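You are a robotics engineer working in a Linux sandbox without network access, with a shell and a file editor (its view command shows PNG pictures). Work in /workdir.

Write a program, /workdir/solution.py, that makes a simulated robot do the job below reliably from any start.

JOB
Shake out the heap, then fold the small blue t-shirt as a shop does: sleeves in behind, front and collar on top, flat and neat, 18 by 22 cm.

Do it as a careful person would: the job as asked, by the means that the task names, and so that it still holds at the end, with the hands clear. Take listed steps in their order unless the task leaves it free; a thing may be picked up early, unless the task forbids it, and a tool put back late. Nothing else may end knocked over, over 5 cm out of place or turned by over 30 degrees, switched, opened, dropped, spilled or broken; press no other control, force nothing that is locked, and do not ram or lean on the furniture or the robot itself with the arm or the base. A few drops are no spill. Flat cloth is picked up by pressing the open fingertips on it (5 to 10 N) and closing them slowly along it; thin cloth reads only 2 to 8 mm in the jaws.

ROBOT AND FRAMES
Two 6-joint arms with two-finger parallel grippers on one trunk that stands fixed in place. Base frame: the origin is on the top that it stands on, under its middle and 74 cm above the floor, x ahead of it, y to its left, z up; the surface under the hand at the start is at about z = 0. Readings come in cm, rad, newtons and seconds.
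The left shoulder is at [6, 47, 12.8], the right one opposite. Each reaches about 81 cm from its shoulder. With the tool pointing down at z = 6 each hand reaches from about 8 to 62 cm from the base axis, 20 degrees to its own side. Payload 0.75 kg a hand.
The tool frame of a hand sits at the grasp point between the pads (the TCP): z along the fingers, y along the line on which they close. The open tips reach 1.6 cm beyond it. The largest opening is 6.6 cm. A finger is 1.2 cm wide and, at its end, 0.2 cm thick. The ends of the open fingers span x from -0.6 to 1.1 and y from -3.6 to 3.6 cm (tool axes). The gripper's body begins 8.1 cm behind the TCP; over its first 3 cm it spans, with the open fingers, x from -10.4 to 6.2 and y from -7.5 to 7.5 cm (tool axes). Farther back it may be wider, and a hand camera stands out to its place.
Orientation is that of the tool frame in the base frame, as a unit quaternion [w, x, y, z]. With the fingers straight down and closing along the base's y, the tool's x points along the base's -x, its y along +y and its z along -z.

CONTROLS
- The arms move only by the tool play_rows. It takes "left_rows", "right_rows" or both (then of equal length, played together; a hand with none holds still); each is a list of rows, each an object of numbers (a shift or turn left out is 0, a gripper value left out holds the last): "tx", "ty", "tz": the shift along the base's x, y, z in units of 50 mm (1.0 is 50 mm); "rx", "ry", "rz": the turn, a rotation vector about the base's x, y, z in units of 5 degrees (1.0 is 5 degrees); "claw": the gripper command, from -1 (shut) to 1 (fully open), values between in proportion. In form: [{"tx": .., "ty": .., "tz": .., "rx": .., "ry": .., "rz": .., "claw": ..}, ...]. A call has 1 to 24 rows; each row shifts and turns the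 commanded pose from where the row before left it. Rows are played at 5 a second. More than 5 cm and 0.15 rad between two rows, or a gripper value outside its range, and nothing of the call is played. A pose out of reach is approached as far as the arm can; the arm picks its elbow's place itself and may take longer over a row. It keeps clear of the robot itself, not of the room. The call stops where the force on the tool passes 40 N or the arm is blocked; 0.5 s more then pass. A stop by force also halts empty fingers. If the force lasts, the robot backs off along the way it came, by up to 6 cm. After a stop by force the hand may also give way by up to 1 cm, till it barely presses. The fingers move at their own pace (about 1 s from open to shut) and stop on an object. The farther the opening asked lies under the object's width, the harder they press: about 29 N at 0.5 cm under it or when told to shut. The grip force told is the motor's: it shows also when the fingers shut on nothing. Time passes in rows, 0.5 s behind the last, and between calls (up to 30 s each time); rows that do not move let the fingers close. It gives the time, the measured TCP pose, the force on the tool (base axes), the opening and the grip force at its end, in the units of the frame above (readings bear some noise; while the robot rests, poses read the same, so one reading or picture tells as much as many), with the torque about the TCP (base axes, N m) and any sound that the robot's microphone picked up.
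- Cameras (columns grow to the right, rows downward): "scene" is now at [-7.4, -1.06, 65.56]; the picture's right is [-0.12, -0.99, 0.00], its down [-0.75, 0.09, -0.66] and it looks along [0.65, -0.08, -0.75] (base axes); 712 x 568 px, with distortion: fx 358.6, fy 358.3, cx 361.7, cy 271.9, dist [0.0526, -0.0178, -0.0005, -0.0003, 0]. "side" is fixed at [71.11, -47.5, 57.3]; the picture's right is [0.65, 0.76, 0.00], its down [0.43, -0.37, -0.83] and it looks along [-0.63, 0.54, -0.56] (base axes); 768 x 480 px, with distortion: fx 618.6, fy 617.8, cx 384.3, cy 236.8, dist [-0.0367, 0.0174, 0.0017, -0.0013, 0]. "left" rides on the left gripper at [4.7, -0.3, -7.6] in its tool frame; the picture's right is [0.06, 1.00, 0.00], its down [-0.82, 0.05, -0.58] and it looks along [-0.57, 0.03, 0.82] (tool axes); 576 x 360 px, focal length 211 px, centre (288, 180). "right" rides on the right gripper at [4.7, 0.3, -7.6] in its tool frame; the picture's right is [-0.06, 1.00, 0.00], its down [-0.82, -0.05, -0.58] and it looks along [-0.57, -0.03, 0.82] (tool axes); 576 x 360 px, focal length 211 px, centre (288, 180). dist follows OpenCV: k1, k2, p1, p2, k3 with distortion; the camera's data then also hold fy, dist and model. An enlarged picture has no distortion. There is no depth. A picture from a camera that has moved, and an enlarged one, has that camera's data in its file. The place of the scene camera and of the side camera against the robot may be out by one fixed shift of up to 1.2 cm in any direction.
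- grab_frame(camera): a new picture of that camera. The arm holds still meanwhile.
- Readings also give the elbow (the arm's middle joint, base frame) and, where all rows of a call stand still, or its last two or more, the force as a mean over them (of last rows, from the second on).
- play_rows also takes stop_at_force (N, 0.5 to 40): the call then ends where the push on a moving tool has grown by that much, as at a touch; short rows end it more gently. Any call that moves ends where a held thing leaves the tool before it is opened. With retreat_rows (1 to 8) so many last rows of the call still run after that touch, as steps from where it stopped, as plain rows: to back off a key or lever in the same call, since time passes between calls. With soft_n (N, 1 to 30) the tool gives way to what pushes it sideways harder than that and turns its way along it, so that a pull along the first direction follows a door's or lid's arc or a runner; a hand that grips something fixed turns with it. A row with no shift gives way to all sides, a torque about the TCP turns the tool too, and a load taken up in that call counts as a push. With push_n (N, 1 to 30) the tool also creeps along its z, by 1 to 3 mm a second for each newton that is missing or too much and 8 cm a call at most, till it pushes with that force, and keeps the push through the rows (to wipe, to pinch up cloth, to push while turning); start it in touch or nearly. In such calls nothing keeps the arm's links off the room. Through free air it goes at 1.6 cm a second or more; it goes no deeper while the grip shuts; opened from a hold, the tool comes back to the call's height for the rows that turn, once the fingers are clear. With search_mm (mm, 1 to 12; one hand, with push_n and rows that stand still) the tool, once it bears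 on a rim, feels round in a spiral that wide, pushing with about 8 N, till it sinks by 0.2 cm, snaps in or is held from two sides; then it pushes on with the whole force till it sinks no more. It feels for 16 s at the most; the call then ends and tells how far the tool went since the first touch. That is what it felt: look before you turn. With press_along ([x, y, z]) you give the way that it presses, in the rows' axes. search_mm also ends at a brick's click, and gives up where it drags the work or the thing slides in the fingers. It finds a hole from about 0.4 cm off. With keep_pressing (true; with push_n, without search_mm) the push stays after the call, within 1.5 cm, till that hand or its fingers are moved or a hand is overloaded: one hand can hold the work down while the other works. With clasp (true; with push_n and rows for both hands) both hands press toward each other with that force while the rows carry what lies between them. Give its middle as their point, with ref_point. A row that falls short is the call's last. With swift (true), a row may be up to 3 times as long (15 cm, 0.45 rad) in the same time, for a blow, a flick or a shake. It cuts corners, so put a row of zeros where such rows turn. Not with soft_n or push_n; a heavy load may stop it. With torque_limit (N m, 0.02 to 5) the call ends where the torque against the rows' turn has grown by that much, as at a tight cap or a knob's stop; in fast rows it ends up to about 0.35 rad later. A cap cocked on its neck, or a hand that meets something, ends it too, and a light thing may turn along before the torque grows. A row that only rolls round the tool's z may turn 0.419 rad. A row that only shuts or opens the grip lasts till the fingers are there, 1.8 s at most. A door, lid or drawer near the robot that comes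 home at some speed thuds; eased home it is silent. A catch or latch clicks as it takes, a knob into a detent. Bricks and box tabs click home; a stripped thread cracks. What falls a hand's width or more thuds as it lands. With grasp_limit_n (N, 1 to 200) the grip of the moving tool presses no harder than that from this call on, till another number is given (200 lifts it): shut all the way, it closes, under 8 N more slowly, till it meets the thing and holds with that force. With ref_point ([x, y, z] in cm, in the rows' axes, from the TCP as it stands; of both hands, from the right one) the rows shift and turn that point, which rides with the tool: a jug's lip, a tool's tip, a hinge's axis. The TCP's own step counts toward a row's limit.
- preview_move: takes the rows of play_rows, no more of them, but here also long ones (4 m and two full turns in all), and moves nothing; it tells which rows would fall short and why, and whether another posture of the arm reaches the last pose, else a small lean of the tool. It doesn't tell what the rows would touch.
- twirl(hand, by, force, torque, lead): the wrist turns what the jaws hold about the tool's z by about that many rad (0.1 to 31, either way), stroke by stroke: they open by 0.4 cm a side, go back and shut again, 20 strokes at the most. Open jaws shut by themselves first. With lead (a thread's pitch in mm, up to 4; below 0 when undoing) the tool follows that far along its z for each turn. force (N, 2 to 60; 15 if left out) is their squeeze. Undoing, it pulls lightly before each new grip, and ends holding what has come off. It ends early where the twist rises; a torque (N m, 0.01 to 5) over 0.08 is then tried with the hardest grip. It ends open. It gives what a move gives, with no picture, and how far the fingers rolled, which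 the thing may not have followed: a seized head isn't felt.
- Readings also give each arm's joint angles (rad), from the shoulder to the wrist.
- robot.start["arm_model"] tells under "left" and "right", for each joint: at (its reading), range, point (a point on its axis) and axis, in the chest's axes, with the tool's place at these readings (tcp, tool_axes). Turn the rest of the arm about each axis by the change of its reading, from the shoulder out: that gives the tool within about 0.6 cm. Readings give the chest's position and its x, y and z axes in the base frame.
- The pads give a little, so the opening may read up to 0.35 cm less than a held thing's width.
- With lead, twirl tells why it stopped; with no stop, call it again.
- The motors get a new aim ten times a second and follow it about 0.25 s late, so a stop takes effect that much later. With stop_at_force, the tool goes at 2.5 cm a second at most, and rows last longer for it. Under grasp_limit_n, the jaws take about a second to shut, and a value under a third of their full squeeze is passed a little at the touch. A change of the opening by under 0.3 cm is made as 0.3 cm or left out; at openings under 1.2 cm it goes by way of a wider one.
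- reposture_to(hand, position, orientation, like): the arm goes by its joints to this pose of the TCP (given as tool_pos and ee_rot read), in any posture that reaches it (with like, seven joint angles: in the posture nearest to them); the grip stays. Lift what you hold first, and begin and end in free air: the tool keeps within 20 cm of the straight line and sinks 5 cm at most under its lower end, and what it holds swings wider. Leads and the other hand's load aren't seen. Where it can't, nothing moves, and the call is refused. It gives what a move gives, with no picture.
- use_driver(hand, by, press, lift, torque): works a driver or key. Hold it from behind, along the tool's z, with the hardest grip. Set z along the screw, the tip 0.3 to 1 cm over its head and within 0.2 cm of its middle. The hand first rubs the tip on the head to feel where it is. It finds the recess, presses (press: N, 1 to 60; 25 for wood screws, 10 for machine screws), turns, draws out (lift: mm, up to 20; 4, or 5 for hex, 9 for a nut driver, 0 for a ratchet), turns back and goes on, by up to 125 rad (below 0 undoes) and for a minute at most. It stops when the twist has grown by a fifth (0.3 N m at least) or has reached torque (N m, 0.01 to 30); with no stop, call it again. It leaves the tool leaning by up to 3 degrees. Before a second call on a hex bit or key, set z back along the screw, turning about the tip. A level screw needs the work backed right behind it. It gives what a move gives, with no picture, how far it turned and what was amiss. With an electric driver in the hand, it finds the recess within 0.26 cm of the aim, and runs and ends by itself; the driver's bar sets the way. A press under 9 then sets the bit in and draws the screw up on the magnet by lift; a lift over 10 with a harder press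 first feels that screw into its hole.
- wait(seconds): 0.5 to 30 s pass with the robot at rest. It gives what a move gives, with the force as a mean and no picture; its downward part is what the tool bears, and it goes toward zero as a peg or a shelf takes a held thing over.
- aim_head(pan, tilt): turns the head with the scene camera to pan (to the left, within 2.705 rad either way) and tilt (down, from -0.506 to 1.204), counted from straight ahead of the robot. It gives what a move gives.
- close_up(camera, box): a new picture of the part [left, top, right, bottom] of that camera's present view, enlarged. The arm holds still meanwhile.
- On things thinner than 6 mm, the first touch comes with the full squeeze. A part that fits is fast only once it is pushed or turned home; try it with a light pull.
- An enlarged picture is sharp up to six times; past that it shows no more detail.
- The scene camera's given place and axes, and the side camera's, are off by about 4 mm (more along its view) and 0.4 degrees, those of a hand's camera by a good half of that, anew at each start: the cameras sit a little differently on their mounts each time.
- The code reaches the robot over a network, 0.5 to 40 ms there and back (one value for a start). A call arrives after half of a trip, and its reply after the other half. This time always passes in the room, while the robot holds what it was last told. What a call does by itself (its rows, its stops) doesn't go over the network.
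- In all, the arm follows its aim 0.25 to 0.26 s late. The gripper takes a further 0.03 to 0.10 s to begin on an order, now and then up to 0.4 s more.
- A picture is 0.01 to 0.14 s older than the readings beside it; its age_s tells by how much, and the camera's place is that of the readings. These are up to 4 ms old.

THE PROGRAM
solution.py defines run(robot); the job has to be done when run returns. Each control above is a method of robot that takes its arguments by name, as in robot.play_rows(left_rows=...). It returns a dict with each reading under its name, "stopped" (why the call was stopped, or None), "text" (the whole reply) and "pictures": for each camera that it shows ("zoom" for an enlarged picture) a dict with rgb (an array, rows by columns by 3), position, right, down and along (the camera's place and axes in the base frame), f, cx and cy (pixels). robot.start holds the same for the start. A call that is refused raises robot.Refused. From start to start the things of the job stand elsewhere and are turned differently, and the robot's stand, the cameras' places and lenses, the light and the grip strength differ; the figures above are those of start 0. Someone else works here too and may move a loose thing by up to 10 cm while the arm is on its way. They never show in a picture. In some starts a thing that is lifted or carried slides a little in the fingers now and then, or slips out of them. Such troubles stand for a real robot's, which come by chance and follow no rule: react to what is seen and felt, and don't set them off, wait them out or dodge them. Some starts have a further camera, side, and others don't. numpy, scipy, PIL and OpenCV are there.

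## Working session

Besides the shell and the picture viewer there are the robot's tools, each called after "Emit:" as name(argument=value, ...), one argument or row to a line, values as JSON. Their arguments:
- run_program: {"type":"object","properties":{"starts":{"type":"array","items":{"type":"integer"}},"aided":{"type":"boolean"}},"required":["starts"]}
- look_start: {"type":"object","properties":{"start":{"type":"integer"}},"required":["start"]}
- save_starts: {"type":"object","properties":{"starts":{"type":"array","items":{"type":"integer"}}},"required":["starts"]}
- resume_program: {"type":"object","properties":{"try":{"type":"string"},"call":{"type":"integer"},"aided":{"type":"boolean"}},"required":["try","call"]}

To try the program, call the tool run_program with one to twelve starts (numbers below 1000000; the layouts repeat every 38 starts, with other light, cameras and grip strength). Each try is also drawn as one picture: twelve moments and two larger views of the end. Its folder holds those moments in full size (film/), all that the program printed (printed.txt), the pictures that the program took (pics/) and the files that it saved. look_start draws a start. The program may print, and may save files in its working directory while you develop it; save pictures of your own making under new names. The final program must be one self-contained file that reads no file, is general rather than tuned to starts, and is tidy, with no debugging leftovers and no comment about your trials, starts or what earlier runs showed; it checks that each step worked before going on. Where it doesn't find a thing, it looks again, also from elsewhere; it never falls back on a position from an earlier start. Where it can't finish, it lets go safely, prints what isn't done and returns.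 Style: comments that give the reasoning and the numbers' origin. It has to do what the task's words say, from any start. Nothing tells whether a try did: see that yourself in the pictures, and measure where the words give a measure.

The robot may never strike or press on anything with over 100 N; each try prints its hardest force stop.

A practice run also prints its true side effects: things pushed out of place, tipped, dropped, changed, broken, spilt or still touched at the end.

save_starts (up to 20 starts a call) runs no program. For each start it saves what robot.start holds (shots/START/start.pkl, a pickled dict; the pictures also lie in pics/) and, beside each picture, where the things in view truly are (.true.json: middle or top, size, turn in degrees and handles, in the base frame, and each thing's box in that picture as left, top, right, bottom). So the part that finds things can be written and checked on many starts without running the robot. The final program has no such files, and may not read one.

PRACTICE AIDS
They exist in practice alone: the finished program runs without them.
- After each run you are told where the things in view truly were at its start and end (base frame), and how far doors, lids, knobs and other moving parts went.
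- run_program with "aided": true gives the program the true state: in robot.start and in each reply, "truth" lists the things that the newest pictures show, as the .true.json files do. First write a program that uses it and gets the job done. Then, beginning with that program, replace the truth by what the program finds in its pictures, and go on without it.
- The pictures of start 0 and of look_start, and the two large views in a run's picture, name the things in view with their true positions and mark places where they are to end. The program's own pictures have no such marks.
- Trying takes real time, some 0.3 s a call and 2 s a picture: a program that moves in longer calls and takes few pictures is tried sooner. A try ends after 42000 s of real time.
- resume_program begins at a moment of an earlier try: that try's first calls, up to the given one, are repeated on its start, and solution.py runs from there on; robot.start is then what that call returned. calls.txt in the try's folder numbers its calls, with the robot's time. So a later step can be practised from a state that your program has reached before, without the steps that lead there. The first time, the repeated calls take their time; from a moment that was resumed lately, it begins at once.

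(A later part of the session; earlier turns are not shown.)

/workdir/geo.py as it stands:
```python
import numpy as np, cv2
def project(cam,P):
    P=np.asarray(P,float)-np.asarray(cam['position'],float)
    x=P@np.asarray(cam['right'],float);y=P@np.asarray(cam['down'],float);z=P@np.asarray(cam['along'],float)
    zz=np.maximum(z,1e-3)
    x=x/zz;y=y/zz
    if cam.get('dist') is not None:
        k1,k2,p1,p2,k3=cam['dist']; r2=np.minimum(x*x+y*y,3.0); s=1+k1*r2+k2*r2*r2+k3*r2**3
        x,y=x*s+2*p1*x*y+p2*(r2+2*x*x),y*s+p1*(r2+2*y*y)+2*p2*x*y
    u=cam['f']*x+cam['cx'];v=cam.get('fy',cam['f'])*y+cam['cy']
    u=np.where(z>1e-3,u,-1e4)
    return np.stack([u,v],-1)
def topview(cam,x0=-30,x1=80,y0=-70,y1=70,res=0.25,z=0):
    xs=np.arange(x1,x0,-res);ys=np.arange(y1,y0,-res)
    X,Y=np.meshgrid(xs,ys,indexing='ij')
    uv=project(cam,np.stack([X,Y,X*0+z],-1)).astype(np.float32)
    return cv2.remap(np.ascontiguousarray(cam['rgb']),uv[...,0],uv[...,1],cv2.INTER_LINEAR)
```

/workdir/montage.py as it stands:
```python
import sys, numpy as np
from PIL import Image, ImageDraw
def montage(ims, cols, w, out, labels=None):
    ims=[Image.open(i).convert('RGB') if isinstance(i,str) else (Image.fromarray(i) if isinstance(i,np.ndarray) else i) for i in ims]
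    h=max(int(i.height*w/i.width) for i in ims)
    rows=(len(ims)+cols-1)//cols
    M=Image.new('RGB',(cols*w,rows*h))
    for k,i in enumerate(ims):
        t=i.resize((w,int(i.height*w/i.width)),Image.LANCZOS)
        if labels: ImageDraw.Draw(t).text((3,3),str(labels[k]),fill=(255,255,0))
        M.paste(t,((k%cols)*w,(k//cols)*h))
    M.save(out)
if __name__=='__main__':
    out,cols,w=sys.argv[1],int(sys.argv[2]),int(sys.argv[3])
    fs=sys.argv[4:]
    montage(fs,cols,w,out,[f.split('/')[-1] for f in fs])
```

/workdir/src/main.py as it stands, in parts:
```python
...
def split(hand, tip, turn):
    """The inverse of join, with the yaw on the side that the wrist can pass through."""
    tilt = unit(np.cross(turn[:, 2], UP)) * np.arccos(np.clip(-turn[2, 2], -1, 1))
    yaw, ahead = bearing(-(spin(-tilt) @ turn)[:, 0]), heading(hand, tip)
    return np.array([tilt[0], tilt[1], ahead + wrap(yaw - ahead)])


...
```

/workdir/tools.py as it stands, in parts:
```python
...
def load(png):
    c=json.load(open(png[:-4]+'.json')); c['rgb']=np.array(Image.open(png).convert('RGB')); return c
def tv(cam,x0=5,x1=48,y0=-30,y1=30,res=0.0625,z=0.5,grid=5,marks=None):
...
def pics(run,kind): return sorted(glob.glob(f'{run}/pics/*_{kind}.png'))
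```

```bash
cd /workdir && sed -n 420,923p src/main.py
```

```text
            for s in (1, -1):
                flaws += 1 - share((2, 10), (s * (half - 3), s * (half - 1.2))) + share((0, 10), (s * (half + 1.2), s * (half + 3)))
            if flaws < 0.25:
                found.append((flaws, frame, (left, right)))
    return [f[1:] for f in sorted(found, key=lambda f: f[0])]


def edge_line(shot, frame, side, first, last):
    """(w at u = 0, slope) of the cloth's edge on one side, from the stretch of it that is in plain view."""
    us, ws = np.arange(-4, LENGTH + 4, CELL), side * np.arange(-26, 26, CELL)
    points = frame.at(*mesh(us, ws), NAP[2])
    r, g, b = np.moveaxis(sample(shot, points).astype(float), -1, 0)
    cloth = ndimage.binary_opening((b - r > 0.3 * b + 4) & (g > r) & (b > g), iterations=2)
    bare = (r > 45) & (r >= 0.95 * b)
    index = len(ws) - 1 - cloth[:, ::-1].argmax(1)
    beyond = np.minimum(index[:, None] + np.arange(3, 6), len(ws) - 1)
    good = cloth.any(1) & np.take_along_axis(bare, beyond, 1).all(1) & (us > first) & (us < last)
    if good.sum() < 3 / CELL:
        return None
    us, ws = us[good], ws[index[good]] + side * CELL / 2
    weights = np.ones(len(us))
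    for _ in range(5):
        middle = np.average(us, weights=weights), np.average(ws, weights=weights)
        slope = (weights * (us - middle[0]) * (ws - middle[1])).sum() / ((weights * (us - middle[0])**2).sum() + 100)
        line = np.array([middle[1] - slope * middle[0], slope])
        weights = 1 / (1 + ((ws - line[0] - slope * us) / 0.5)**2)
    return line


# ---------------------------------------------------------------- the job

TOP = 47.0
PARK = {h: np.array([27.0, 35.0 * SIDE[h], 19.0]) for h in HANDS}
Hang = namedtuple("Hang", "sag length aside fish")


class Hold:
    """The hands that hold the shirt, and how they stand to the line between them."""

    def __init__(self, rig, angle):
        self.hands = [h for h in HANDS if rig.holds(h)]
        if not self.hands:
            raise Mishap("the shirt is not in the fingers")
        left, right = rig.tip(self.hands[0]), rig.tip(self.hands[-1])
        self.span, self.height = norm(left - right), (left[2] + right[2]) / 2
        self.frame = Frame((left + right) / 2, wrap(bearing(left - right) - np.pi / 2) if self.span else angle)
        self.yaws = {h: split(h, rig.tip(h), rig.turn(h))[2] - self.frame.angle for h in self.hands}

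    def at(self, frame, u, z):
        return {h: frame.at(u, SIDE[h] * max(self.span / 2, 5), z) for h in self.hands}

    def path(self, start, end, heights):
        """Places for the hands while the held line slides and turns from one frame to the other."""
        steps = [self.at(Frame(start.origin * (1 - t) + end.origin * t, start.angle * (1 - t) + end.angle * t), 0, heights(t))
                 for t in np.linspace(0, 1, 9)[1:]]
        return {h: [step[h] for step in steps] for h in self.hands}

    def turns(self, frame, u, z, lean):
        tips, wishes = self.at(frame, u, z), {}
        for h, tip in tips.items():
            yaw = heading(h, tip) + np.clip(self.yaws[h] + frame.angle - heading(h, tip), -1.7, 1.7)
            wishes[h] = spin(-lean * frame.w) @ join(yaw * UP)
        return plan_carry(tips, wishes)


class Job:
    def __init__(self, robot):
        self.rig = Rig(robot)
        self.shot = self.view = self.table = self.place = None
        self.released = []

    # -- looking

    def park(self, hands=HANDS):
        """Draw the fingers back along their own line, and take the hands out of the picture."""
        rig = self.rig
        for _ in range(2):
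            back = {h: rig.tip(h) - 4 * rig.turn(h)[:, 2] for h in hands}
            if rig.move(Leg(2.0, back), Leg(FAST, {h: level(back[h], max(back[h][2], 10)) for h in hands}),
                        Leg(FREE, {h: PARK[h] for h in hands}, {h: join(heading(h, PARK[h]) * UP) for h in hands})):
                break

    def look(self):
        for pan, tilt in ((None, None), (0.5, 1.0), (-0.5, 1.0), (0, 1.2)):
            if pan is not None:
                self.rig.head(pan, tilt)
            self.shot = self.rig.picture()
            self.view = see(self.shot)
            if pan is not None:
                self.rig.head(0, 0.85)
            if area(self.view.cloth) > 100:
                LOG("look area", area(self.view.cloth), "fish", area(self.view.fish))  #DEV
                return self.view.cloth
        raise Mishap("the shirt is not in sight")

    def survey(self):
        """Find the table's edges and the best place on it for the spread shirt."""
        self.park()
        self.rig.head(0, 0.85)
        self.table = Table(self.rig.picture())
        angle, ahead, aside = (a.ravel() for a in mesh(np.radians(np.arange(-36, 37, 3)), np.arange(8.5, 16), np.arange(-12, 13)))
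        spot = lambda u, w: flat(angle) * (ahead + u)[:, None] + flat(angle + np.pi / 2) * (aside + w)[:, None]
        cost = 0.4 * np.maximum(13 - ahead, 0)**2 + 5 * angle**2
        for side in (1, -1):
            for u, w, hand in ((1.5, 15, -1), (31, 22, 1), (31, -4, 1), (38, 7.5, 1)):
                cost += np.maximum(norm((spot(u, side * w) - SHOULDER[HAND[side * hand]])[:, :2]) - 59, 0)**2 / 20
            for u, w in ((32, 23), (40, 9), (LENGTH, 5)):
                cost += np.maximum(2.5 - self.table.margin(spot(u, side * w)), 0)**2
        best = np.argmin(cost)
        self.place = Frame(spot(0, 0)[best], angle[best])
        LOG("table", [(round(np.degrees(bearing(n)), 1), round(d, 1)) for n, d in self.table.edges], "place", self.place.origin, np.degrees(self.place.angle), cost[best])  #DEV

    # -- pinching and letting go

    def realign(self, hand, grip):
        """The grip, shifted so that the hand's own camera sees the same outline round it as the head did."""
        view = see(self.rig.picture(hand), grip.point * [1, 1, 0] + NAP + np.stack(mesh(*[np.arange(-40, 41) * CELL] * 2, [0]), -1)[:, :, 0])
        near = np.stack(mesh(*[np.arange(-25, 26) * CELL] * 2, [0]), -1)[:, :, 0]
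        pattern = (2.0 * covers(self.view.cloth, grip.point + near) - 1) * np.exp(-(norm(near) / 3.5)**2)
        seen = view.cloth.astype(np.float32) - view.bare
        score = cv2.matchTemplate(seen, pattern.astype(np.float32), cv2.TM_CCORR)
        score /= cv2.matchTemplate(abs(seen), abs(pattern).astype(np.float32), cv2.TM_CCORR) + 50
        shifts = near[10:-10, 10:-10]
        best = np.unravel_index(np.argmax(score - 0.012 * norm(shifts)**2), score.shape)
        LOG("realign", hand, grip.point, shifts[best], float(score[best]))  #DEV
        return grip._replace(point=grip.point + shifts[best])

    def nearest_tip(self, hand, grip):
        """The most pointed free end that the hand's own camera sees near the grip."""
        view = see(self.rig.picture(hand))
        tips = [c for c in corners(largest(ndimage.binary_opening(~view.bare, iterations=2) & (norm(GRID - grip.point) < 16)))
                if norm(c.point - grip.point) < 8 and covers(view.cloth, c.point + c.inward) and self.table.margin(c.point) > 0]
        if not tips:
            return grip
        best = max(tips, key=lambda c: 30 * c.sharp - norm(c.point + 2.0 * c.inward - grip.point))
        LOG("tip", hand, grip.point, "->", best.point, best.sharp)  #DEV
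        return tip_grip(best, 2.0)

    def pinch(self, grips, opening=4.4, heap=False):
        """Pinch the cloth with each hand of grips; True if they all hold."""
        rig, hover = self.rig, 8.0 if heap else 4.0
        at = lambda hands, z: {h: level(grips[h].point, z) for h in hands}
        cost, turns = rig.plan(grips)
        LOG("pinch", {h: np.round(g.point[:2], 1).tolist() for h, g in grips.items()}, "cost", cost)  #DEV
        if turns is None:
            raise Mishap("the cloth is out of reach")
        LOG("  turns", {h: np.degrees(split(h, grips[h].point, turns[h])).round().tolist() for h in grips})  #DEV
        rise = [Leg(2.5, {h: rig.tip(h) + 7 * UP - 2 * rig.turn(h)[:, 2] for h in grips})] * any(rig.tip(h)[2] < 12 for h in grips)
        rig.move(*rise, Leg(FREE, at(grips, hover + 6), turns, opening), Leg(3.0, at(grips, hover)))
        if any(norm(rig.tip(h) - level(grips[h].point, hover)) > 4 for h in grips):
            raise Mishap("a hand did not get to the cloth")
        near = np.any([norm(GRID - g.point) < 12 for g in grips.values()], 0)
        if area(near & is_blue(sample(rig.picture(), GRID + NAP)) & ndimage.binary_erosion(self.view.bare, iterations=7)) > 8:
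            raise Mishap("the shirt was moved")
        better = {h: (self.nearest_tip if heap else self.realign)(h, grips[h]) for h in grips}
        first = []
        if not heap:
            grips = better
        elif rig.plan(better)[1]:
            grips, turns = better, rig.plan(better)[1]
            first = [Leg(FREE, at(grips, hover), turns)]
        empty = list(grips)
        for _ in range(3):
            rig.move(*first, Leg(2.5, at(empty, 2.6), turns), Leg(1.0, at(empty, 0.7)))
            for h in empty: rig.picture(h)  #DEV
            rig.press_and_shut(empty)
            empty, first = [h for h in empty if not rig.holds(h)], []
            if not empty:
                return True
            LOG("EMPTY", empty)  #DEV
            grips = {h: g._replace(point=g.point + 0.9 * g.inward) for h, g in grips.items()}
            rig.move(Leg(2.5, {h: rig.tip(h) + 3 * UP for h in empty}, None, opening + 0.5))
        return False

    def let_go(self):
        self.released = [level(self.rig.tip(h), 0) for h in HANDS]
        self.rig.open(HANDS, 3.0)
        self.park()

    # -- shaking out

    def hanging(self, hold):
        """How the cloth hangs: the sag of its upper edge, its lowest end's depth and place, the print's area."""
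        middle = np.mean([self.rig.tip(h) for h in hold.hands], 0)
        drops, ws = np.arange(-2, middle[2] + 2, CELL), np.arange(-30, 30, CELL)
        view = see(self.rig.picture(), middle + ws[:, None] * self.place.w - drops[:, None, None] * UP)
        centre, rows = view.cloth[:, abs(ws) < 2].any(1), np.flatnonzero(view.cloth.any(1))
        if not centre.any():
            return Hang(0.0, LENGTH, 0.0, 0.0)
        return Hang(drops[centre.argmax()], drops[rows[-1]], ws[view.cloth[rows[-1]]].mean(), area(view.fish))

    def room(self, aside):
        """How far ahead of the shirt's place the table goes on."""
        us = np.arange(15, 42.0)
        inside = np.minimum(*[self.table.margin(self.place.at(us, aside + w)) for w in (8, -8)]) > 2.5
        return us[inside].max(initial=15)

    def hang_up(self, u, shake):
        """Lift the shirt by what the hands hold, shake it if asked, and pull it taut."""
        rig, place = self.rig, self.place
        hold = Hold(rig, place.angle)
        idle = [h for h in HANDS if h not in hold.hands]
        if idle:
            self.park(idle)
        u, top = min(u, self.room(0) - 3), TOP + 6 * len(idle)
        path = hold.path(hold.frame, Frame(place.at(u, 0), place.angle), lambda t: hold.height + (top - hold.height) * t**0.7)
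        legs = [Leg(6, path, hold.turns(place, u, top, 0.7), 0.0)]
        if shake:
            legs += [Leg(14, hold.at(place, u + ahead, top + z)) for ahead, z in ((4, -7), (-2, 2), (4, -7), (0, 0))]
        rig.move(*legs)
        for tries in (2, 1, 0):
            if not all(rig.holds(h) for h in hold.hands):
                LOG("SLIP")  #DEV
                return self.hang_up(u, False)
            if tries == 2:
                rig.wait(1.0)
            hang = self.hanging(hold)
            span = norm(rig.tip(hold.hands[0]) - rig.tip(hold.hands[-1]))
            LOG("hang span", span, "sag", hang.sag, "length", hang.length, "aside", hang.aside, "fish", hang.fish)  #DEV
            taut = min(np.hypot(span, 2.3 * max(hang.sag, 0)), 44)
            if idle or not tries or taut < span + 1.2:
                break
            hold.span = taut + 0.5
            rig.move(Leg(3, hold.at(place, u, top), hold.turns(place, u, top, 0.7)))
        return hold, hang

    def lay_out(self, hold, hang):
        """Draw the hanging cloth out over the table toward the robot, and keep hold of it."""
        rig, place = self.rig, self.place
        high = float(np.clip(hang.length, 18, TOP + 2)) + 3
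        run = min(high + 3, self.room(hang.aside))
        low = max(high - 0.92 * run, 2.0)
        rig.move(Leg(FAST, hold.at(place, run, high), hold.turns(place, run, high, 0.6)),
                 Leg(5.5, hold.at(place, 2, low), hold.turns(place, 2, low, 0.4)))

    def regrasp(self, mask, age):
        """Keep one grip, and take the end that lies farthest from it with the other hand."""
        rig = self.rig
        options = []
        for corner in corners(mask):
            ahead = self.place.of(corner.point)[0]
            if ahead > 11 and self.table.margin(corner.point + corner.inward) > 0:
                for hand in [h for h in HANDS if not rig.holds(h)] or HANDS:
                    apart = norm(corner.point - level(rig.tip(HAND[-SIDE[hand]]), 0))
                    stale = 30 * (age[hand] >= 2) + 25 * max(rig.now[hand + "_gripper_width"] - 0.5, 0)
                    options.append((ahead + 0.6 * apart + 30 * min(corner.sharp, 0.25) + stale, hand, tip_grip(corner, 1.7)))
        options = [(worth - 3 * rig.plan({h: g})[0], h, g) for worth, h, g in sorted(options, key=lambda o: -o[0])[:5]]
        LOG("regrasp", [(round(float(w), 1), h, g.point[:2].round().tolist()) for w, h, g in options])  #DEV
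        if not options:
            raise Mishap("the shirt shows no free end")
        _, hand, grip = max(options, key=lambda o: o[0])
        rig.open([hand], 3.0)
        self.pinch({hand: grip})
        return {h: 0 if h == hand else age[h] + 1 for h in HANDS}

    def fling(self, hold):
        """Swing the shirt out by its hem and draw it back, so that it settles flat, the collar first."""
        rig, place = self.rig, self.place
        hold.span += 0.5
        end = hold.turns(place, 0, 1.3, V.get("lean", 0.6))
        rig.move(Leg(13, hold.at(place, 44, TOP), hold.turns(place, 44, TOP, 0.7)), Leg(9, hold.at(place, 31, 36)),
                 Leg(6, hold.at(place, 11, 12.5), end), Leg(4, hold.at(place, 0, 1.3)))
        rig.picture()  #DEV

    def turn_round(self, hold):
        """The back faces the robot: lay the hem down a quarter turned, and take it up with the hands swapped."""
        LOG("TURN")  #DEV
        rig = self.rig
        x = min(28.0, self.table.margin(np.zeros(3)) - hold.span / 2 - 4)
        hold.span = min(hold.span, 2 * (x - 11))
        side = max((1, -1), key=lambda s: self.table.margin(np.array([x + hold.span / 2, 20.0 * s, 0])))
        frame = Frame((x, -5.0 * side), side * np.pi / 2)
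        path = hold.path(Hold(rig, 0).frame, Frame(frame.at(22, 0), frame.angle), lambda t: TOP - 12 * t * t)
        end = hold.at(frame, 0, 1.3)
        rig.move(Leg(FAST, path, hold.turns(frame, 22, TOP - 12, 0.3)),
                 Leg(FAST, {h: [hold.at(frame, 9, 8)[h], end[h]] for h in HANDS}, hold.turns(frame, 0, 1.3, 0.3)))
        self.let_go()
        mask = self.look()
        zoom(self)  #DEV
        ends = [outermost(mask, end[h], SIDE[h] * frame.w - frame.u, 6) for h in HANDS]
        return self.hem_grips(frame, ends, swap=True)

    def hem_grips(self, frame, ends, swap):
        grips = {}
        for side, end in zip((1, -1), ends):
            hand, out = HAND[-side if swap else side], side * frame.w
            later = wrap(self.place.angle - frame.angle - np.pi * swap) + heading(hand, end) + 1.2 * SIDE[hand]
            deep, inside, skew = V.get("hem", (0.9, 1.2, 0.0))
            grips[hand] = Grip(end + deep * frame.u - inside * out, frame.angle - side * skew, unit(frame.u - out), later)
        return grips

    def choose_hem(self, mask):
        for frame, ends in hems(mask):
            if min(self.table.margin(np.array(ends))) < 0.5:
                continue
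            for swap in (True, False) if area(self.view.fish) > 8 else (False, True):
                grips = self.hem_grips(frame, ends, swap)
                if abs(wrap(self.place.angle - frame.angle - np.pi * swap)) < 1.9 and self.rig.plan(grips)[1]:
                    return grips
        return None

    def choose_tips(self, mask):
        tips = [c for c in corners(mask) if self.table.margin(c.point + 2 * c.inward) > 1]
        worth = [40 * min(c.sharp, 0.27) + 0.5 * min([25] + [norm(c.point - p) for p in self.released]) for c in tips]
        pairs = sorted(((worth[i] + worth[j] + min(norm(a.point - b.point), 34), i, j) for i, a in enumerate(tips)
                        for j, b in enumerate(tips) if norm(a.point - b.point) > 13 and bearing(a.point - b.point) > 0), reverse=True)
        best = (-np.inf, None)
        for value, i, j in pairs[:12]:
            if value > best[0]:
                for a, b in ((i, j), (j, i))[:1 + (abs(unit(tips[i].point - tips[j].point)[1]) < 0.3)]:
                    grips = {"left": tip_grip(tips[a], 2.0), "right": tip_grip(tips[b], 2.0)}
                    best = max(best, (value - 3 * self.rig.plan(grips)[0], grips), key=lambda b: b[0])
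        if best[1] is None:
            singles = [(w - 3 * self.rig.plan({h: tip_grip(c, 2.0)})[0], {h: tip_grip(c, 2.0)}) for w, c in zip(worth, tips) for h in HANDS]
            best = max([best] + singles, key=lambda b: b[0])
        if best[1] is None:
            raise Mishap("no end of the shirt is in reach")
        return best[1]

    def shake_out(self, mask, frame):
        """Work from any two ends toward the hem's corners, and lay the shirt face down by these."""
        hem, age = self.choose_hem(mask), dict.fromkeys(HANDS, 0)
        if hem is None and frame:
            ends = [outermost(mask, frame.at(0, side * BODY / 2), side * frame.w - frame.u, 6) for side in (1, -1)]
            hem = self.hem_grips(frame, ends, swap=False)
        if hem is None:
            LOG("== tips")  #DEV
            self.pinch(self.choose_tips(mask), 5.0, heap=True)
        for step in range(9):
            if self.rig.now["t"] > V.get("tmax", 600): return  #DEV
            if hem:
                LOG("== hem")  #DEV
                if any(self.rig.holds(h) for h in HANDS):
                    self.rig.open(HANDS, 3.0)
                self.pinch(hem)
                age = dict.fromkeys(HANDS, 0)
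            hold, hang = self.hang_up(20 if hem else 28, shake=bool(hem) or step == 0)
            if hem and hold.span > BODY - 7 and hang.length > LENGTH - 7:
                if hang.fish > 8:
                    return self.fling(hold)
                hem = self.turn_round(hold)
                continue
            self.lay_out(hold, hang)
            mask = self.look()
            zoom(self)  #DEV
            hem = self.choose_hem(mask)
            if hem is None:
                age = self.regrasp(mask, age)

    # -- folding

    def squared(self, frame, sides):
        """The frame laid along the cloth's edges on these sides, from its hem, midway between its edges."""
        points = GRID[self.view.cloth]
        for _ in range(2):
            us, ws = frame.of(points)
            hem = np.percentile(us, 1)
            frame = Frame(frame.at(hem, np.median(ws[us < hem + 20])), frame.angle)
            lines = {s: edge_line(self.shot, frame, s, 3, last) for s, last in sides.items()}
            if any(line is None for line in lines.values()):
                raise Mishap("the shirt's edges are hidden")
            frame = Frame(frame.origin, frame.angle + np.mean([line[1] for line in lines.values()]))
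        us, ws = frame.of(points)
        low = (us > 4) & (us < 20)
        left, right = (edge_line(self.shot, frame, s, 3, 21) for s in (1, -1))
        if left is None or right is None:
            raise Mishap("the shirt's edges are hidden")
        left, right = left @ [1, 12], right @ [1, 12]
        hem = np.median([us[abs(ws - w) < 0.5].min(initial=9) for w in np.linspace(right + 2, left - 2, 9)])
        return Frame(frame.at(hem, (left + right) / 2), frame.angle), left - right, us.max() - hem

    def spread(self, mask):
        """(the frame of a shirt whose lower body lies flat at its place, or None; whether all of it is fit to fold)."""
        try:
            frame, width, length = self.squared(self.place, {1: 21, -1: 21})
        except Mishap:
            return None, False
        us, ws = mesh(np.arange(2, 39, 0.5), np.arange(-14, 14.1, 0.5))
        body = covers(mask, frame.at(us, ws))
        low, high = body[us < 20].mean(), body[(us > 20) & (us < 40.5 - 0.5 * abs(ws))].mean()
        sleeves = [(side * frame.of(GRID[mask])[1]).max() for side in (1, -1)]
        LOG("spread?", frame.origin, np.degrees(frame.angle), "width", width, "length", length, "low", low, "high", high, "sleeves", np.array(sleeves))  #DEV
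        if not (BODY - 3.5 < width < BODY + 2 and low > 0.97 and length > 33):
            return None, False
        there = abs(frame.angle - self.place.angle) < 0.25 and norm(frame.origin - self.place.origin) < 6
        return frame, there and high > 0.95 and length > LENGTH - 3.5 and area(self.view.fish) < 3

    def fold_side(self, frame, side, first):
        """Fold one side with its sleeve onto the back."""
        rig, mask = self.rig, self.view.cloth
        frame, width, length = self.squared(frame, {1: 21, -1: 21} if first else {-side: 36})
        goal = (width + WIDE) / 2 if first else WIDE
        out = side * frame.w
        corner = outermost(mask, frame.at(0, side * width / 2), out - frame.u, 6)
        on_table = mask & (self.table.margin(GRID) > 1.2)
        cuff = outermost(on_table, frame.at(31, side * (width / 2 + 4)), out + 0.15 * frame.u, 9)
        near, far = HAND[-side], HAND[side]
        grips = {near: Grip(corner + 1.5 * frame.u - 0.9 * out, frame.angle + np.pi / 2, unit(0.5 * frame.u - out)),
                 far: Grip(cuff - 1.4 * out - 0.4 * frame.u, frame.angle + np.pi / 2, -out)}
        if not self.pinch(grips, 4.2):
            raise Mishap("the side was not caught")
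        turns = {h: join(split(h, rig.tip(h), rig.turn(h)) * UP) for h in HANDS}
        t = np.linspace(0, np.pi, 11)[1:]
        arcs, heights = {}, {near: 1.8, far: 2.6}
        for h in HANDS:
            u, w = frame.of(rig.tip(h))
            radius = side * frame.of(grips[h].point)[1] + width / 2 - goal - 2.3
            arcs[h] = frame.at(u, w - side * radius * (1 - np.cos(t)), heights[h] + V.get("arc", 0.6) * radius * np.sin(t))
        turns = plan_carry({h: arcs[h][-1] for h in HANDS}, turns)
        rig.move(Leg(3.0, arcs, turns, 0.0))
        for _ in range(3):
            if not all(rig.holds(h) for h in HANDS):
                raise Mishap("the side slipped out of the fingers")
            shot = rig.picture()
            fold, other = edge_line(shot, frame, side, 0, 34), edge_line(shot, frame, -side, 0, 21 if first else 34)
            if fold is None:
                break
            if other is None:
                other = np.array([-side * width / 2, 0])
            spare = {h: side * (fold - other * [1, 1]) @ [1, frame.of(rig.tip(h))[0]] - goal for h in HANDS}
            LOG("fold", fold, "other", other, "goal", goal, "spare", spare[near], spare[far])  #DEV
            if max(spare.values()) < 0.3:
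                break
            rig.move(Leg(1.5, {h: level(rig.tip(h) - out * np.clip(1.7 * spare[h], 0, 5), heights[h]) for h in HANDS}))
        self.let_go()
        self.look()
        frame, width, length = self.squared(frame, {side: 36} if first else {1: 36, -1: 36})
        LOG("side done: width", width, "goal", goal, "length", length, "lines", edge_line(self.shot, frame, 1, 1, 36), edge_line(self.shot, frame, -1, 1, 36))  #DEV
        return frame

    def fold_across(self, frame):
        """Carry the shoulders over onto the hem, which turns the front and the collar up."""
        rig, mask = self.rig, self.view.cloth
        frame, width, length = self.squared(frame, {1: 36, -1: 36})
        grips = {}
        for h in HANDS:
            out = SIDE[h] * frame.w
            corner = outermost(mask, frame.at(length - 3, SIDE[h] * width / 2), frame.u + 1.4 * out, 7)
            grips[h] = Grip(corner - 1.7 * frame.u - 1.3 * out, frame.angle + V.get("diag", 0) * SIDE[h], unit(-frame.u - 0.5 * out))
        if not self.pinch(grips, 4.8):
            raise Mishap("the shoulders were not caught")
        t = np.linspace(0, np.pi, 13)[1:]
        arcs = {}
        for h in HANDS:
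            u, w = frame.of(rig.tip(h))
            radius = (u - 3.0) / 2
            arcs[h] = frame.at(u - radius * (1 - np.cos(t)), w + 0.3 * SIDE[h], 1.5 + 1.2 * t / np.pi + V.get("over", 0.7) * radius * np.sin(t))
        wishes = {h: spin(-V.get("endlean", 0.5) * frame.w) @ rig.turn(h) for h in HANDS}
        rig.move(Leg(3.5, arcs, plan_carry({h: arcs[h][-1] for h in HANDS}, wishes), 0.0))
        rig.picture()  #DEV
        if not all(rig.holds(h) for h in HANDS):
            raise Mishap("a shoulder slipped out of the fingers")
        self.let_go()
        return frame

    def neat(self, frame):
        self.look()
        view = see(self.shot, GRID + 1.5 * UP)
        us, ws = frame.of(GRID[view.cloth])
        width, length = np.ptp(np.percentile(ws, [1, 99])) / 0.98, np.ptp(np.percentile(us, [1, 99])) / 0.98
        LOG("RESULT", width, length, "fill", area(view.cloth) / width / length, "fish", area(view.fish))  #DEV
        return True

    def do(self):
        self.survey()
        for _ in range(V.get("rounds", 12)):
            try:
                mask = self.look()
                zoom(self)  #DEV
                frame, ready = self.spread(mask)
                if self.rig.now["t"] > V.get("tmax", 600) + 25 * ready:
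                    break
                if not ready:
                    self.shake_out(mask, frame)
                    self.let_go()
                    continue
                LOG("== fold")  #DEV
                frame = self.fold_side(frame, 1, True)
                zoom(self)  #DEV
                frame = self.fold_side(frame, -1, False)
                zoom(self)  #DEV
                if self.neat(self.fold_across(frame)):
                    zoom(self)  #DEV
                    return True
            except Mishap as mishap:
                LOG("MISHAP", mishap)  #DEV
                self.let_go()
        return False


def tip_grip(corner, depth):
    return Grip(corner.point + depth * corner.inward, bearing(corner.inward) + np.pi / 2, corner.inward)


def zoom(job):  #DEV
    uv = project(job.shot, GRID[job.view.cloth]); lo, hi = uv.min(0) - 15, uv.max(0) + 15  #DEV
    job.rig.robot.close_up(camera="scene", box=[float(max(lo[0], 0)), float(max(lo[1], 0)), float(min(hi[0], 711)), float(min(hi[1], 567))]); job.rig.n += 1  #DEV
def run(robot):
    exec(VARIANTS, globals(), {"robot": robot})  #DEV
    job = Job(robot)
    try:  #DEV
        job.do()
    except Exception:  #DEV
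        import traceback; LOG(traceback.format_exc())  #DEV
```

```bash
cd /workdir && cat src/variants.py build.py seq.py tools.py; ls runs | tail -14; ls runs/010_start119
```

```text
rng = np.random.default_rng(int(np.asarray(robot.start["pictures"]["scene"]["rgb"], np.int64).sum()) % 100000)
V.update(lean=float(rng.choice([0.25, 0.6])), arc=float(rng.choice([0.4, 0.7])),
         hem=[(0.0, 1.2, 0.0), (1.1, 0.5, 1.57), (0.5, 0.5, 0.78)][int(rng.integers(3))],
         over=float(rng.choice([0.55, 0.85])), diag=float(rng.choice([0, 0.8])), endlean=float(rng.choice([0.2, 0.7])), tmax=115, rounds=6)
LOG("V", V)
"""build.py [final]: src/main.py (+ src/variants.py) -> solution.py"""
import sys
s=open('/workdir/src/main.py').read()
if len(sys.argv)>1:
    s=''.join(l for l in s.splitlines(True) if not l.rstrip().endswith('#DEV'))
else:
    s+='\nVARIANTS = '+repr(open('/workdir/src/variants.py').read())+'\n'
open('/workdir/solution.py','w').write(s)
"""seq.py RUNPREFIX starts... : one row per start with the top views at each look (zoom)"""
import sys,glob,re,numpy as np,cv2
from tools import *
from PIL import Image
pre=sys.argv[1]; rows=[]
for s in sys.argv[2:]:
    run=f'runs/{pre}_start{s}'
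    z=pics(run,'zoom')[1:]
    ims=[tv(load(p),0,58,-30,26,0.25,0.5,10) for p in z]
    for im,p in zip(ims,z): cv2.putText(im,s+' '+p.split('/')[-1][:3],(140,14),0,0.5,(255,255,0),2)
    rows+=[ims[i:i+9] for i in range(0,len(ims),9)]
n=max(len(r) for r in rows)
Image.fromarray(np.vstack([np.hstack(r+[r[0]*0]*(n-len(r))) for r in rows])).save('v/seq.png')
import json,glob,re,ast,numpy as np,cv2
from PIL import Image
from montage import montage
from geo import project
def load(png):
    c=json.load(open(png[:-4]+'.json')); c['rgb']=np.array(Image.open(png).convert('RGB')); return c
def tv(cam,x0=5,x1=48,y0=-30,y1=30,res=0.0625,z=0.5,grid=5,marks=None):
    xs=np.arange(x1,x0,-res);ys=np.arange(y1,y0,-res)
    X,Y=np.meshgrid(xs,ys,indexing='ij')
    uv=project(cam,np.stack([X,Y,X*0+z],-1)).astype(np.float32)
    T=cv2.remap(np.ascontiguousarray(cam['rgb']),uv[...,0],uv[...,1],cv2.INTER_CUBIC)
    px=lambda p:(int(round((y1-p[1])/res)),int(round((x1-p[0])/res)))
    if grid:
        for x in np.arange(np.ceil(x0/grid)*grid,x1,grid):
            cv2.putText(T,str(int(x)),px((x,y1)),0,0.4,(0,0,0),1)
            for y in np.arange(np.ceil(y0/grid)*grid,y1,grid): cv2.drawMarker(T,px((x,y)),(0,255,0),0,5)
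        for y in np.arange(np.ceil(y0/grid)*grid,y1,grid): cv2.putText(T,str(int(y)),px((x0+.3,y)),0,0.4,(0,0,0),1)
    for k,p in enumerate(marks or []):
        cv2.circle(T,px(p),4,(255,255,0),1); cv2.putText(T,'HHSSN'[k%5],(px(p)[0]+5,px(p)[1]),0,0.5,(255,255,0),1)
    return T
def truths(run):
    out=[]
    for l in open(run+'/printed.txt'):
        if ' pic scene' in l: out.append(ast.literal_eval(l[l.index('[{'):])[0])
    return out
def pics(run,kind): return sorted(glob.glob(f'{run}/pics/*_{kind}.png'))
009_start94
009_start97
010_start114
010_start115
010_start119
010_start120
010_start121
010_start122
010_start123
010_start125
010_start127
010_start128
010_start129
010_start141
calls.txt
film
film.png
log.txt
pics
printed.txt
solution.py
```

```bash
cd /workdir && cat > folds.py <<'E'
"""folds.py PRE starts: top views of the last 4 zooms"""
import sys,numpy as np,cv2
from tools import *
from PIL import Image
pre=sys.argv[1]; rows=[]
for s in sys.argv[2:]:
    run=f'runs/{pre}_start{s}'
    z=pics(run,'zoom')[-4:]
    ims=[tv(load(p),2,56,-28,26,0.115,0.5,5) for p in z]
    for im,p in zip(ims,z): cv2.putText(im,s+' '+p.split('/')[-1][:3],(300,18),0,0.6,(255,255,0),2)
    rows.append(np.hstack(ims))
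Image.fromarray(np.vstack(rows)).save('v/folds.png')
E
python3 folds.py 010 119 114 125; for s in 119 114 125; do grep -v '^  \[\|^  t\|^     |' runs/010_start$s/log.txt | cut -c1-170 | sed -n '1p;/== fold/,$p'; done
```

```text
V {'lean': 0.6, 'arc': 0.7, 'hem': (0.0, 1.2, 0.0), 'over': 0.55, 'diag': 0.0, 'endlean': 0.2, 'tmax': 115, 'rounds': 6}
== fold
pinch {'right': [10.5, 10.8], 'left': [40.1, 20.6]} cost 0.21
realign right [10.54, 10.77, 0.0] [-0.2, -1.0, 0.0] 0.93
realign left [40.06, 20.58, 0.0] [-1.0, -1.0, 0.0] 0.92
fold [9.28, 0.02] other [-14.17, -0.02] goal 25.0 spare -1.5 -0.26
look area 1097.4 fish 0.0
side done: width 24.43 goal 25.0 length 43.36 lines [12.03, 0.01] [-10.36, -0.2]
pinch {'left': [11.3, -17.2], 'right': [42.5, -24.6]} cost 0.71
realign left [11.25, -17.22, 0.0] [-1.2, -1.6, 0.0] 0.92
realign right [42.53, -24.62, 0.0] [-0.8, -1.2, 0.0] 0.93
fold [-6.87, 0.02] other [11.68, -0.04] goal 18.0 spare 0.52 -1.18
fold [-6.42, 0.01] other [11.77, -0.04] goal 18.0 spare 0.17 -1.22
look area 713.56 fish 0.0
side done: width 17.37 goal 18.0 length 41.8 lines [8.61, -0.0] [-8.72, 0.0]
pinch {'left': [47.3, 4.7], 'right': [46.9, -10.7]} cost 0.45
realign left [47.3, 4.7, 0.0] [-0.6, -0.6, 0.0] 0.9
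realign right [46.9, -10.7, 0.0] [-0.8, -0.4, 0.0] 0.82
look area 413.68 fish 0.0
RESULT 20.61 20.4 fill 0.96 fish 0.0
V {'lean': 0.6, 'arc': 0.7, 'hem': (0.5, 0.5, 0.78), 'over': 0.85, 'diag': 0.8, 'endlean': 0.2, 'tmax': 115, 'rounds': 6}
== fold
pinch {'right': [10.3, 8.8], 'left': [33.9, 15.4]} cost 0.24
realign right [10.33, 8.76, 0.0] [0.6, -0.6, 0.0] 0.91
realign left [33.85, 15.39, 0.0] [0.0, 1.2, 0.0] 0.93
fold [14.44, -0.07] other [-14.64, 0.01] goal 24.32 spare 4.36 2.47
fold [8.73, 0.04] other [-15.31, 0.02] goal 24.32 spare -0.18 0.25
look area 1056.6 fish 0.0
side done: width 23.95 goal 24.32 length 43.39 lines [11.65, 0.03] [-10.8, -0.13]
pinch {'left': [9.0, -19.2], 'right': [40.5, -25.6]} cost 0.91
realign left [9.03, -19.19, 0.0] [0.2, 0.6, 0.0] 0.91
realign right [40.5, -25.63, 0.0] [-1.0, -1.0, 0.0] 0.89
fold [-7.97, 0.0] other [9.57, 0.08] goal 18.0 spare -0.32 1.79
fold [-6.97, 0.03] other [9.68, 0.08] goal 18.0 spare -1.26 0.1
look area 746.92 fish 0.0
side done: width 19.14 goal 18.0 length 41.28 lines [10.1, -0.03] [-10.14, 0.05]
pinch {'left': [45.2, 1.8], 'right': [45.0, -10.8]} cost 0.31
realign left [45.18, 1.8, 0.0] [0.0, 1.0, 0.0] 0.93
realign right [45.02, -10.81, 0.0] [0.0, -1.2, 0.0] 0.91
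look area 374.24 fish 24.68
RESULT 22.44 17.38 fill 0.93 fish 23.88
V {'lean': 0.25, 'arc': 0.4, 'hem': (0.5, 0.5, 0.78), 'over': 0.55, 'diag': 0.8, 'endlean': 0.2, 'tmax': 115, 'rounds': 6}
== fold
pinch {'right': [9.3, 9.7], 'left': [40.0, 20.6]} cost 0.22
realign right [9.31, 9.72, 0.0] [-0.4, -0.2, 0.0] 0.88
realign left [40.02, 20.6, 0.0] [-1.2, -0.8, 0.0] 0.91
fold [8.05, 0.05] other [-14.4, -0.02] goal 24.98 spare -2.44 -0.41
look area 1127.04 fish 0.0
side done: width 24.54 goal 24.98 length 44.24 lines [12.49, -0.01] [-11.35, -0.1]
pinch {'left': [10.5, -17.3], 'right': [41.2, -24.6]} cost 0.71
realign left [10.48, -17.27, 0.0] [-1.6, -1.2, 0.0] 0.88
realign right [41.17, -24.61, 0.0] [-1.2, 0.6, 0.0] 0.92
fold [-4.92, -0.06] other [12.88, -0.07] goal 18.0 spare -0.21 -0.43
look area 760.76 fish 0.0
side done: width 17.31 goal 18.0 length 43.74 lines [8.84, -0.0] [-8.25, -0.03]
pinch {'left': [46.3, 3.7], 'right': [45.9, -11.5]} cost 0.14
realign left [46.28, 3.73, 0.0] [-0.8, -0.8, 0.0] 0.9
realign right [45.93, -11.47, 0.0] [-1.2, 0.2, 0.0] 0.93
look area 388.24 fish 32.28
RESULT 20.83 18.93 fill 0.95 fish 31.28
```

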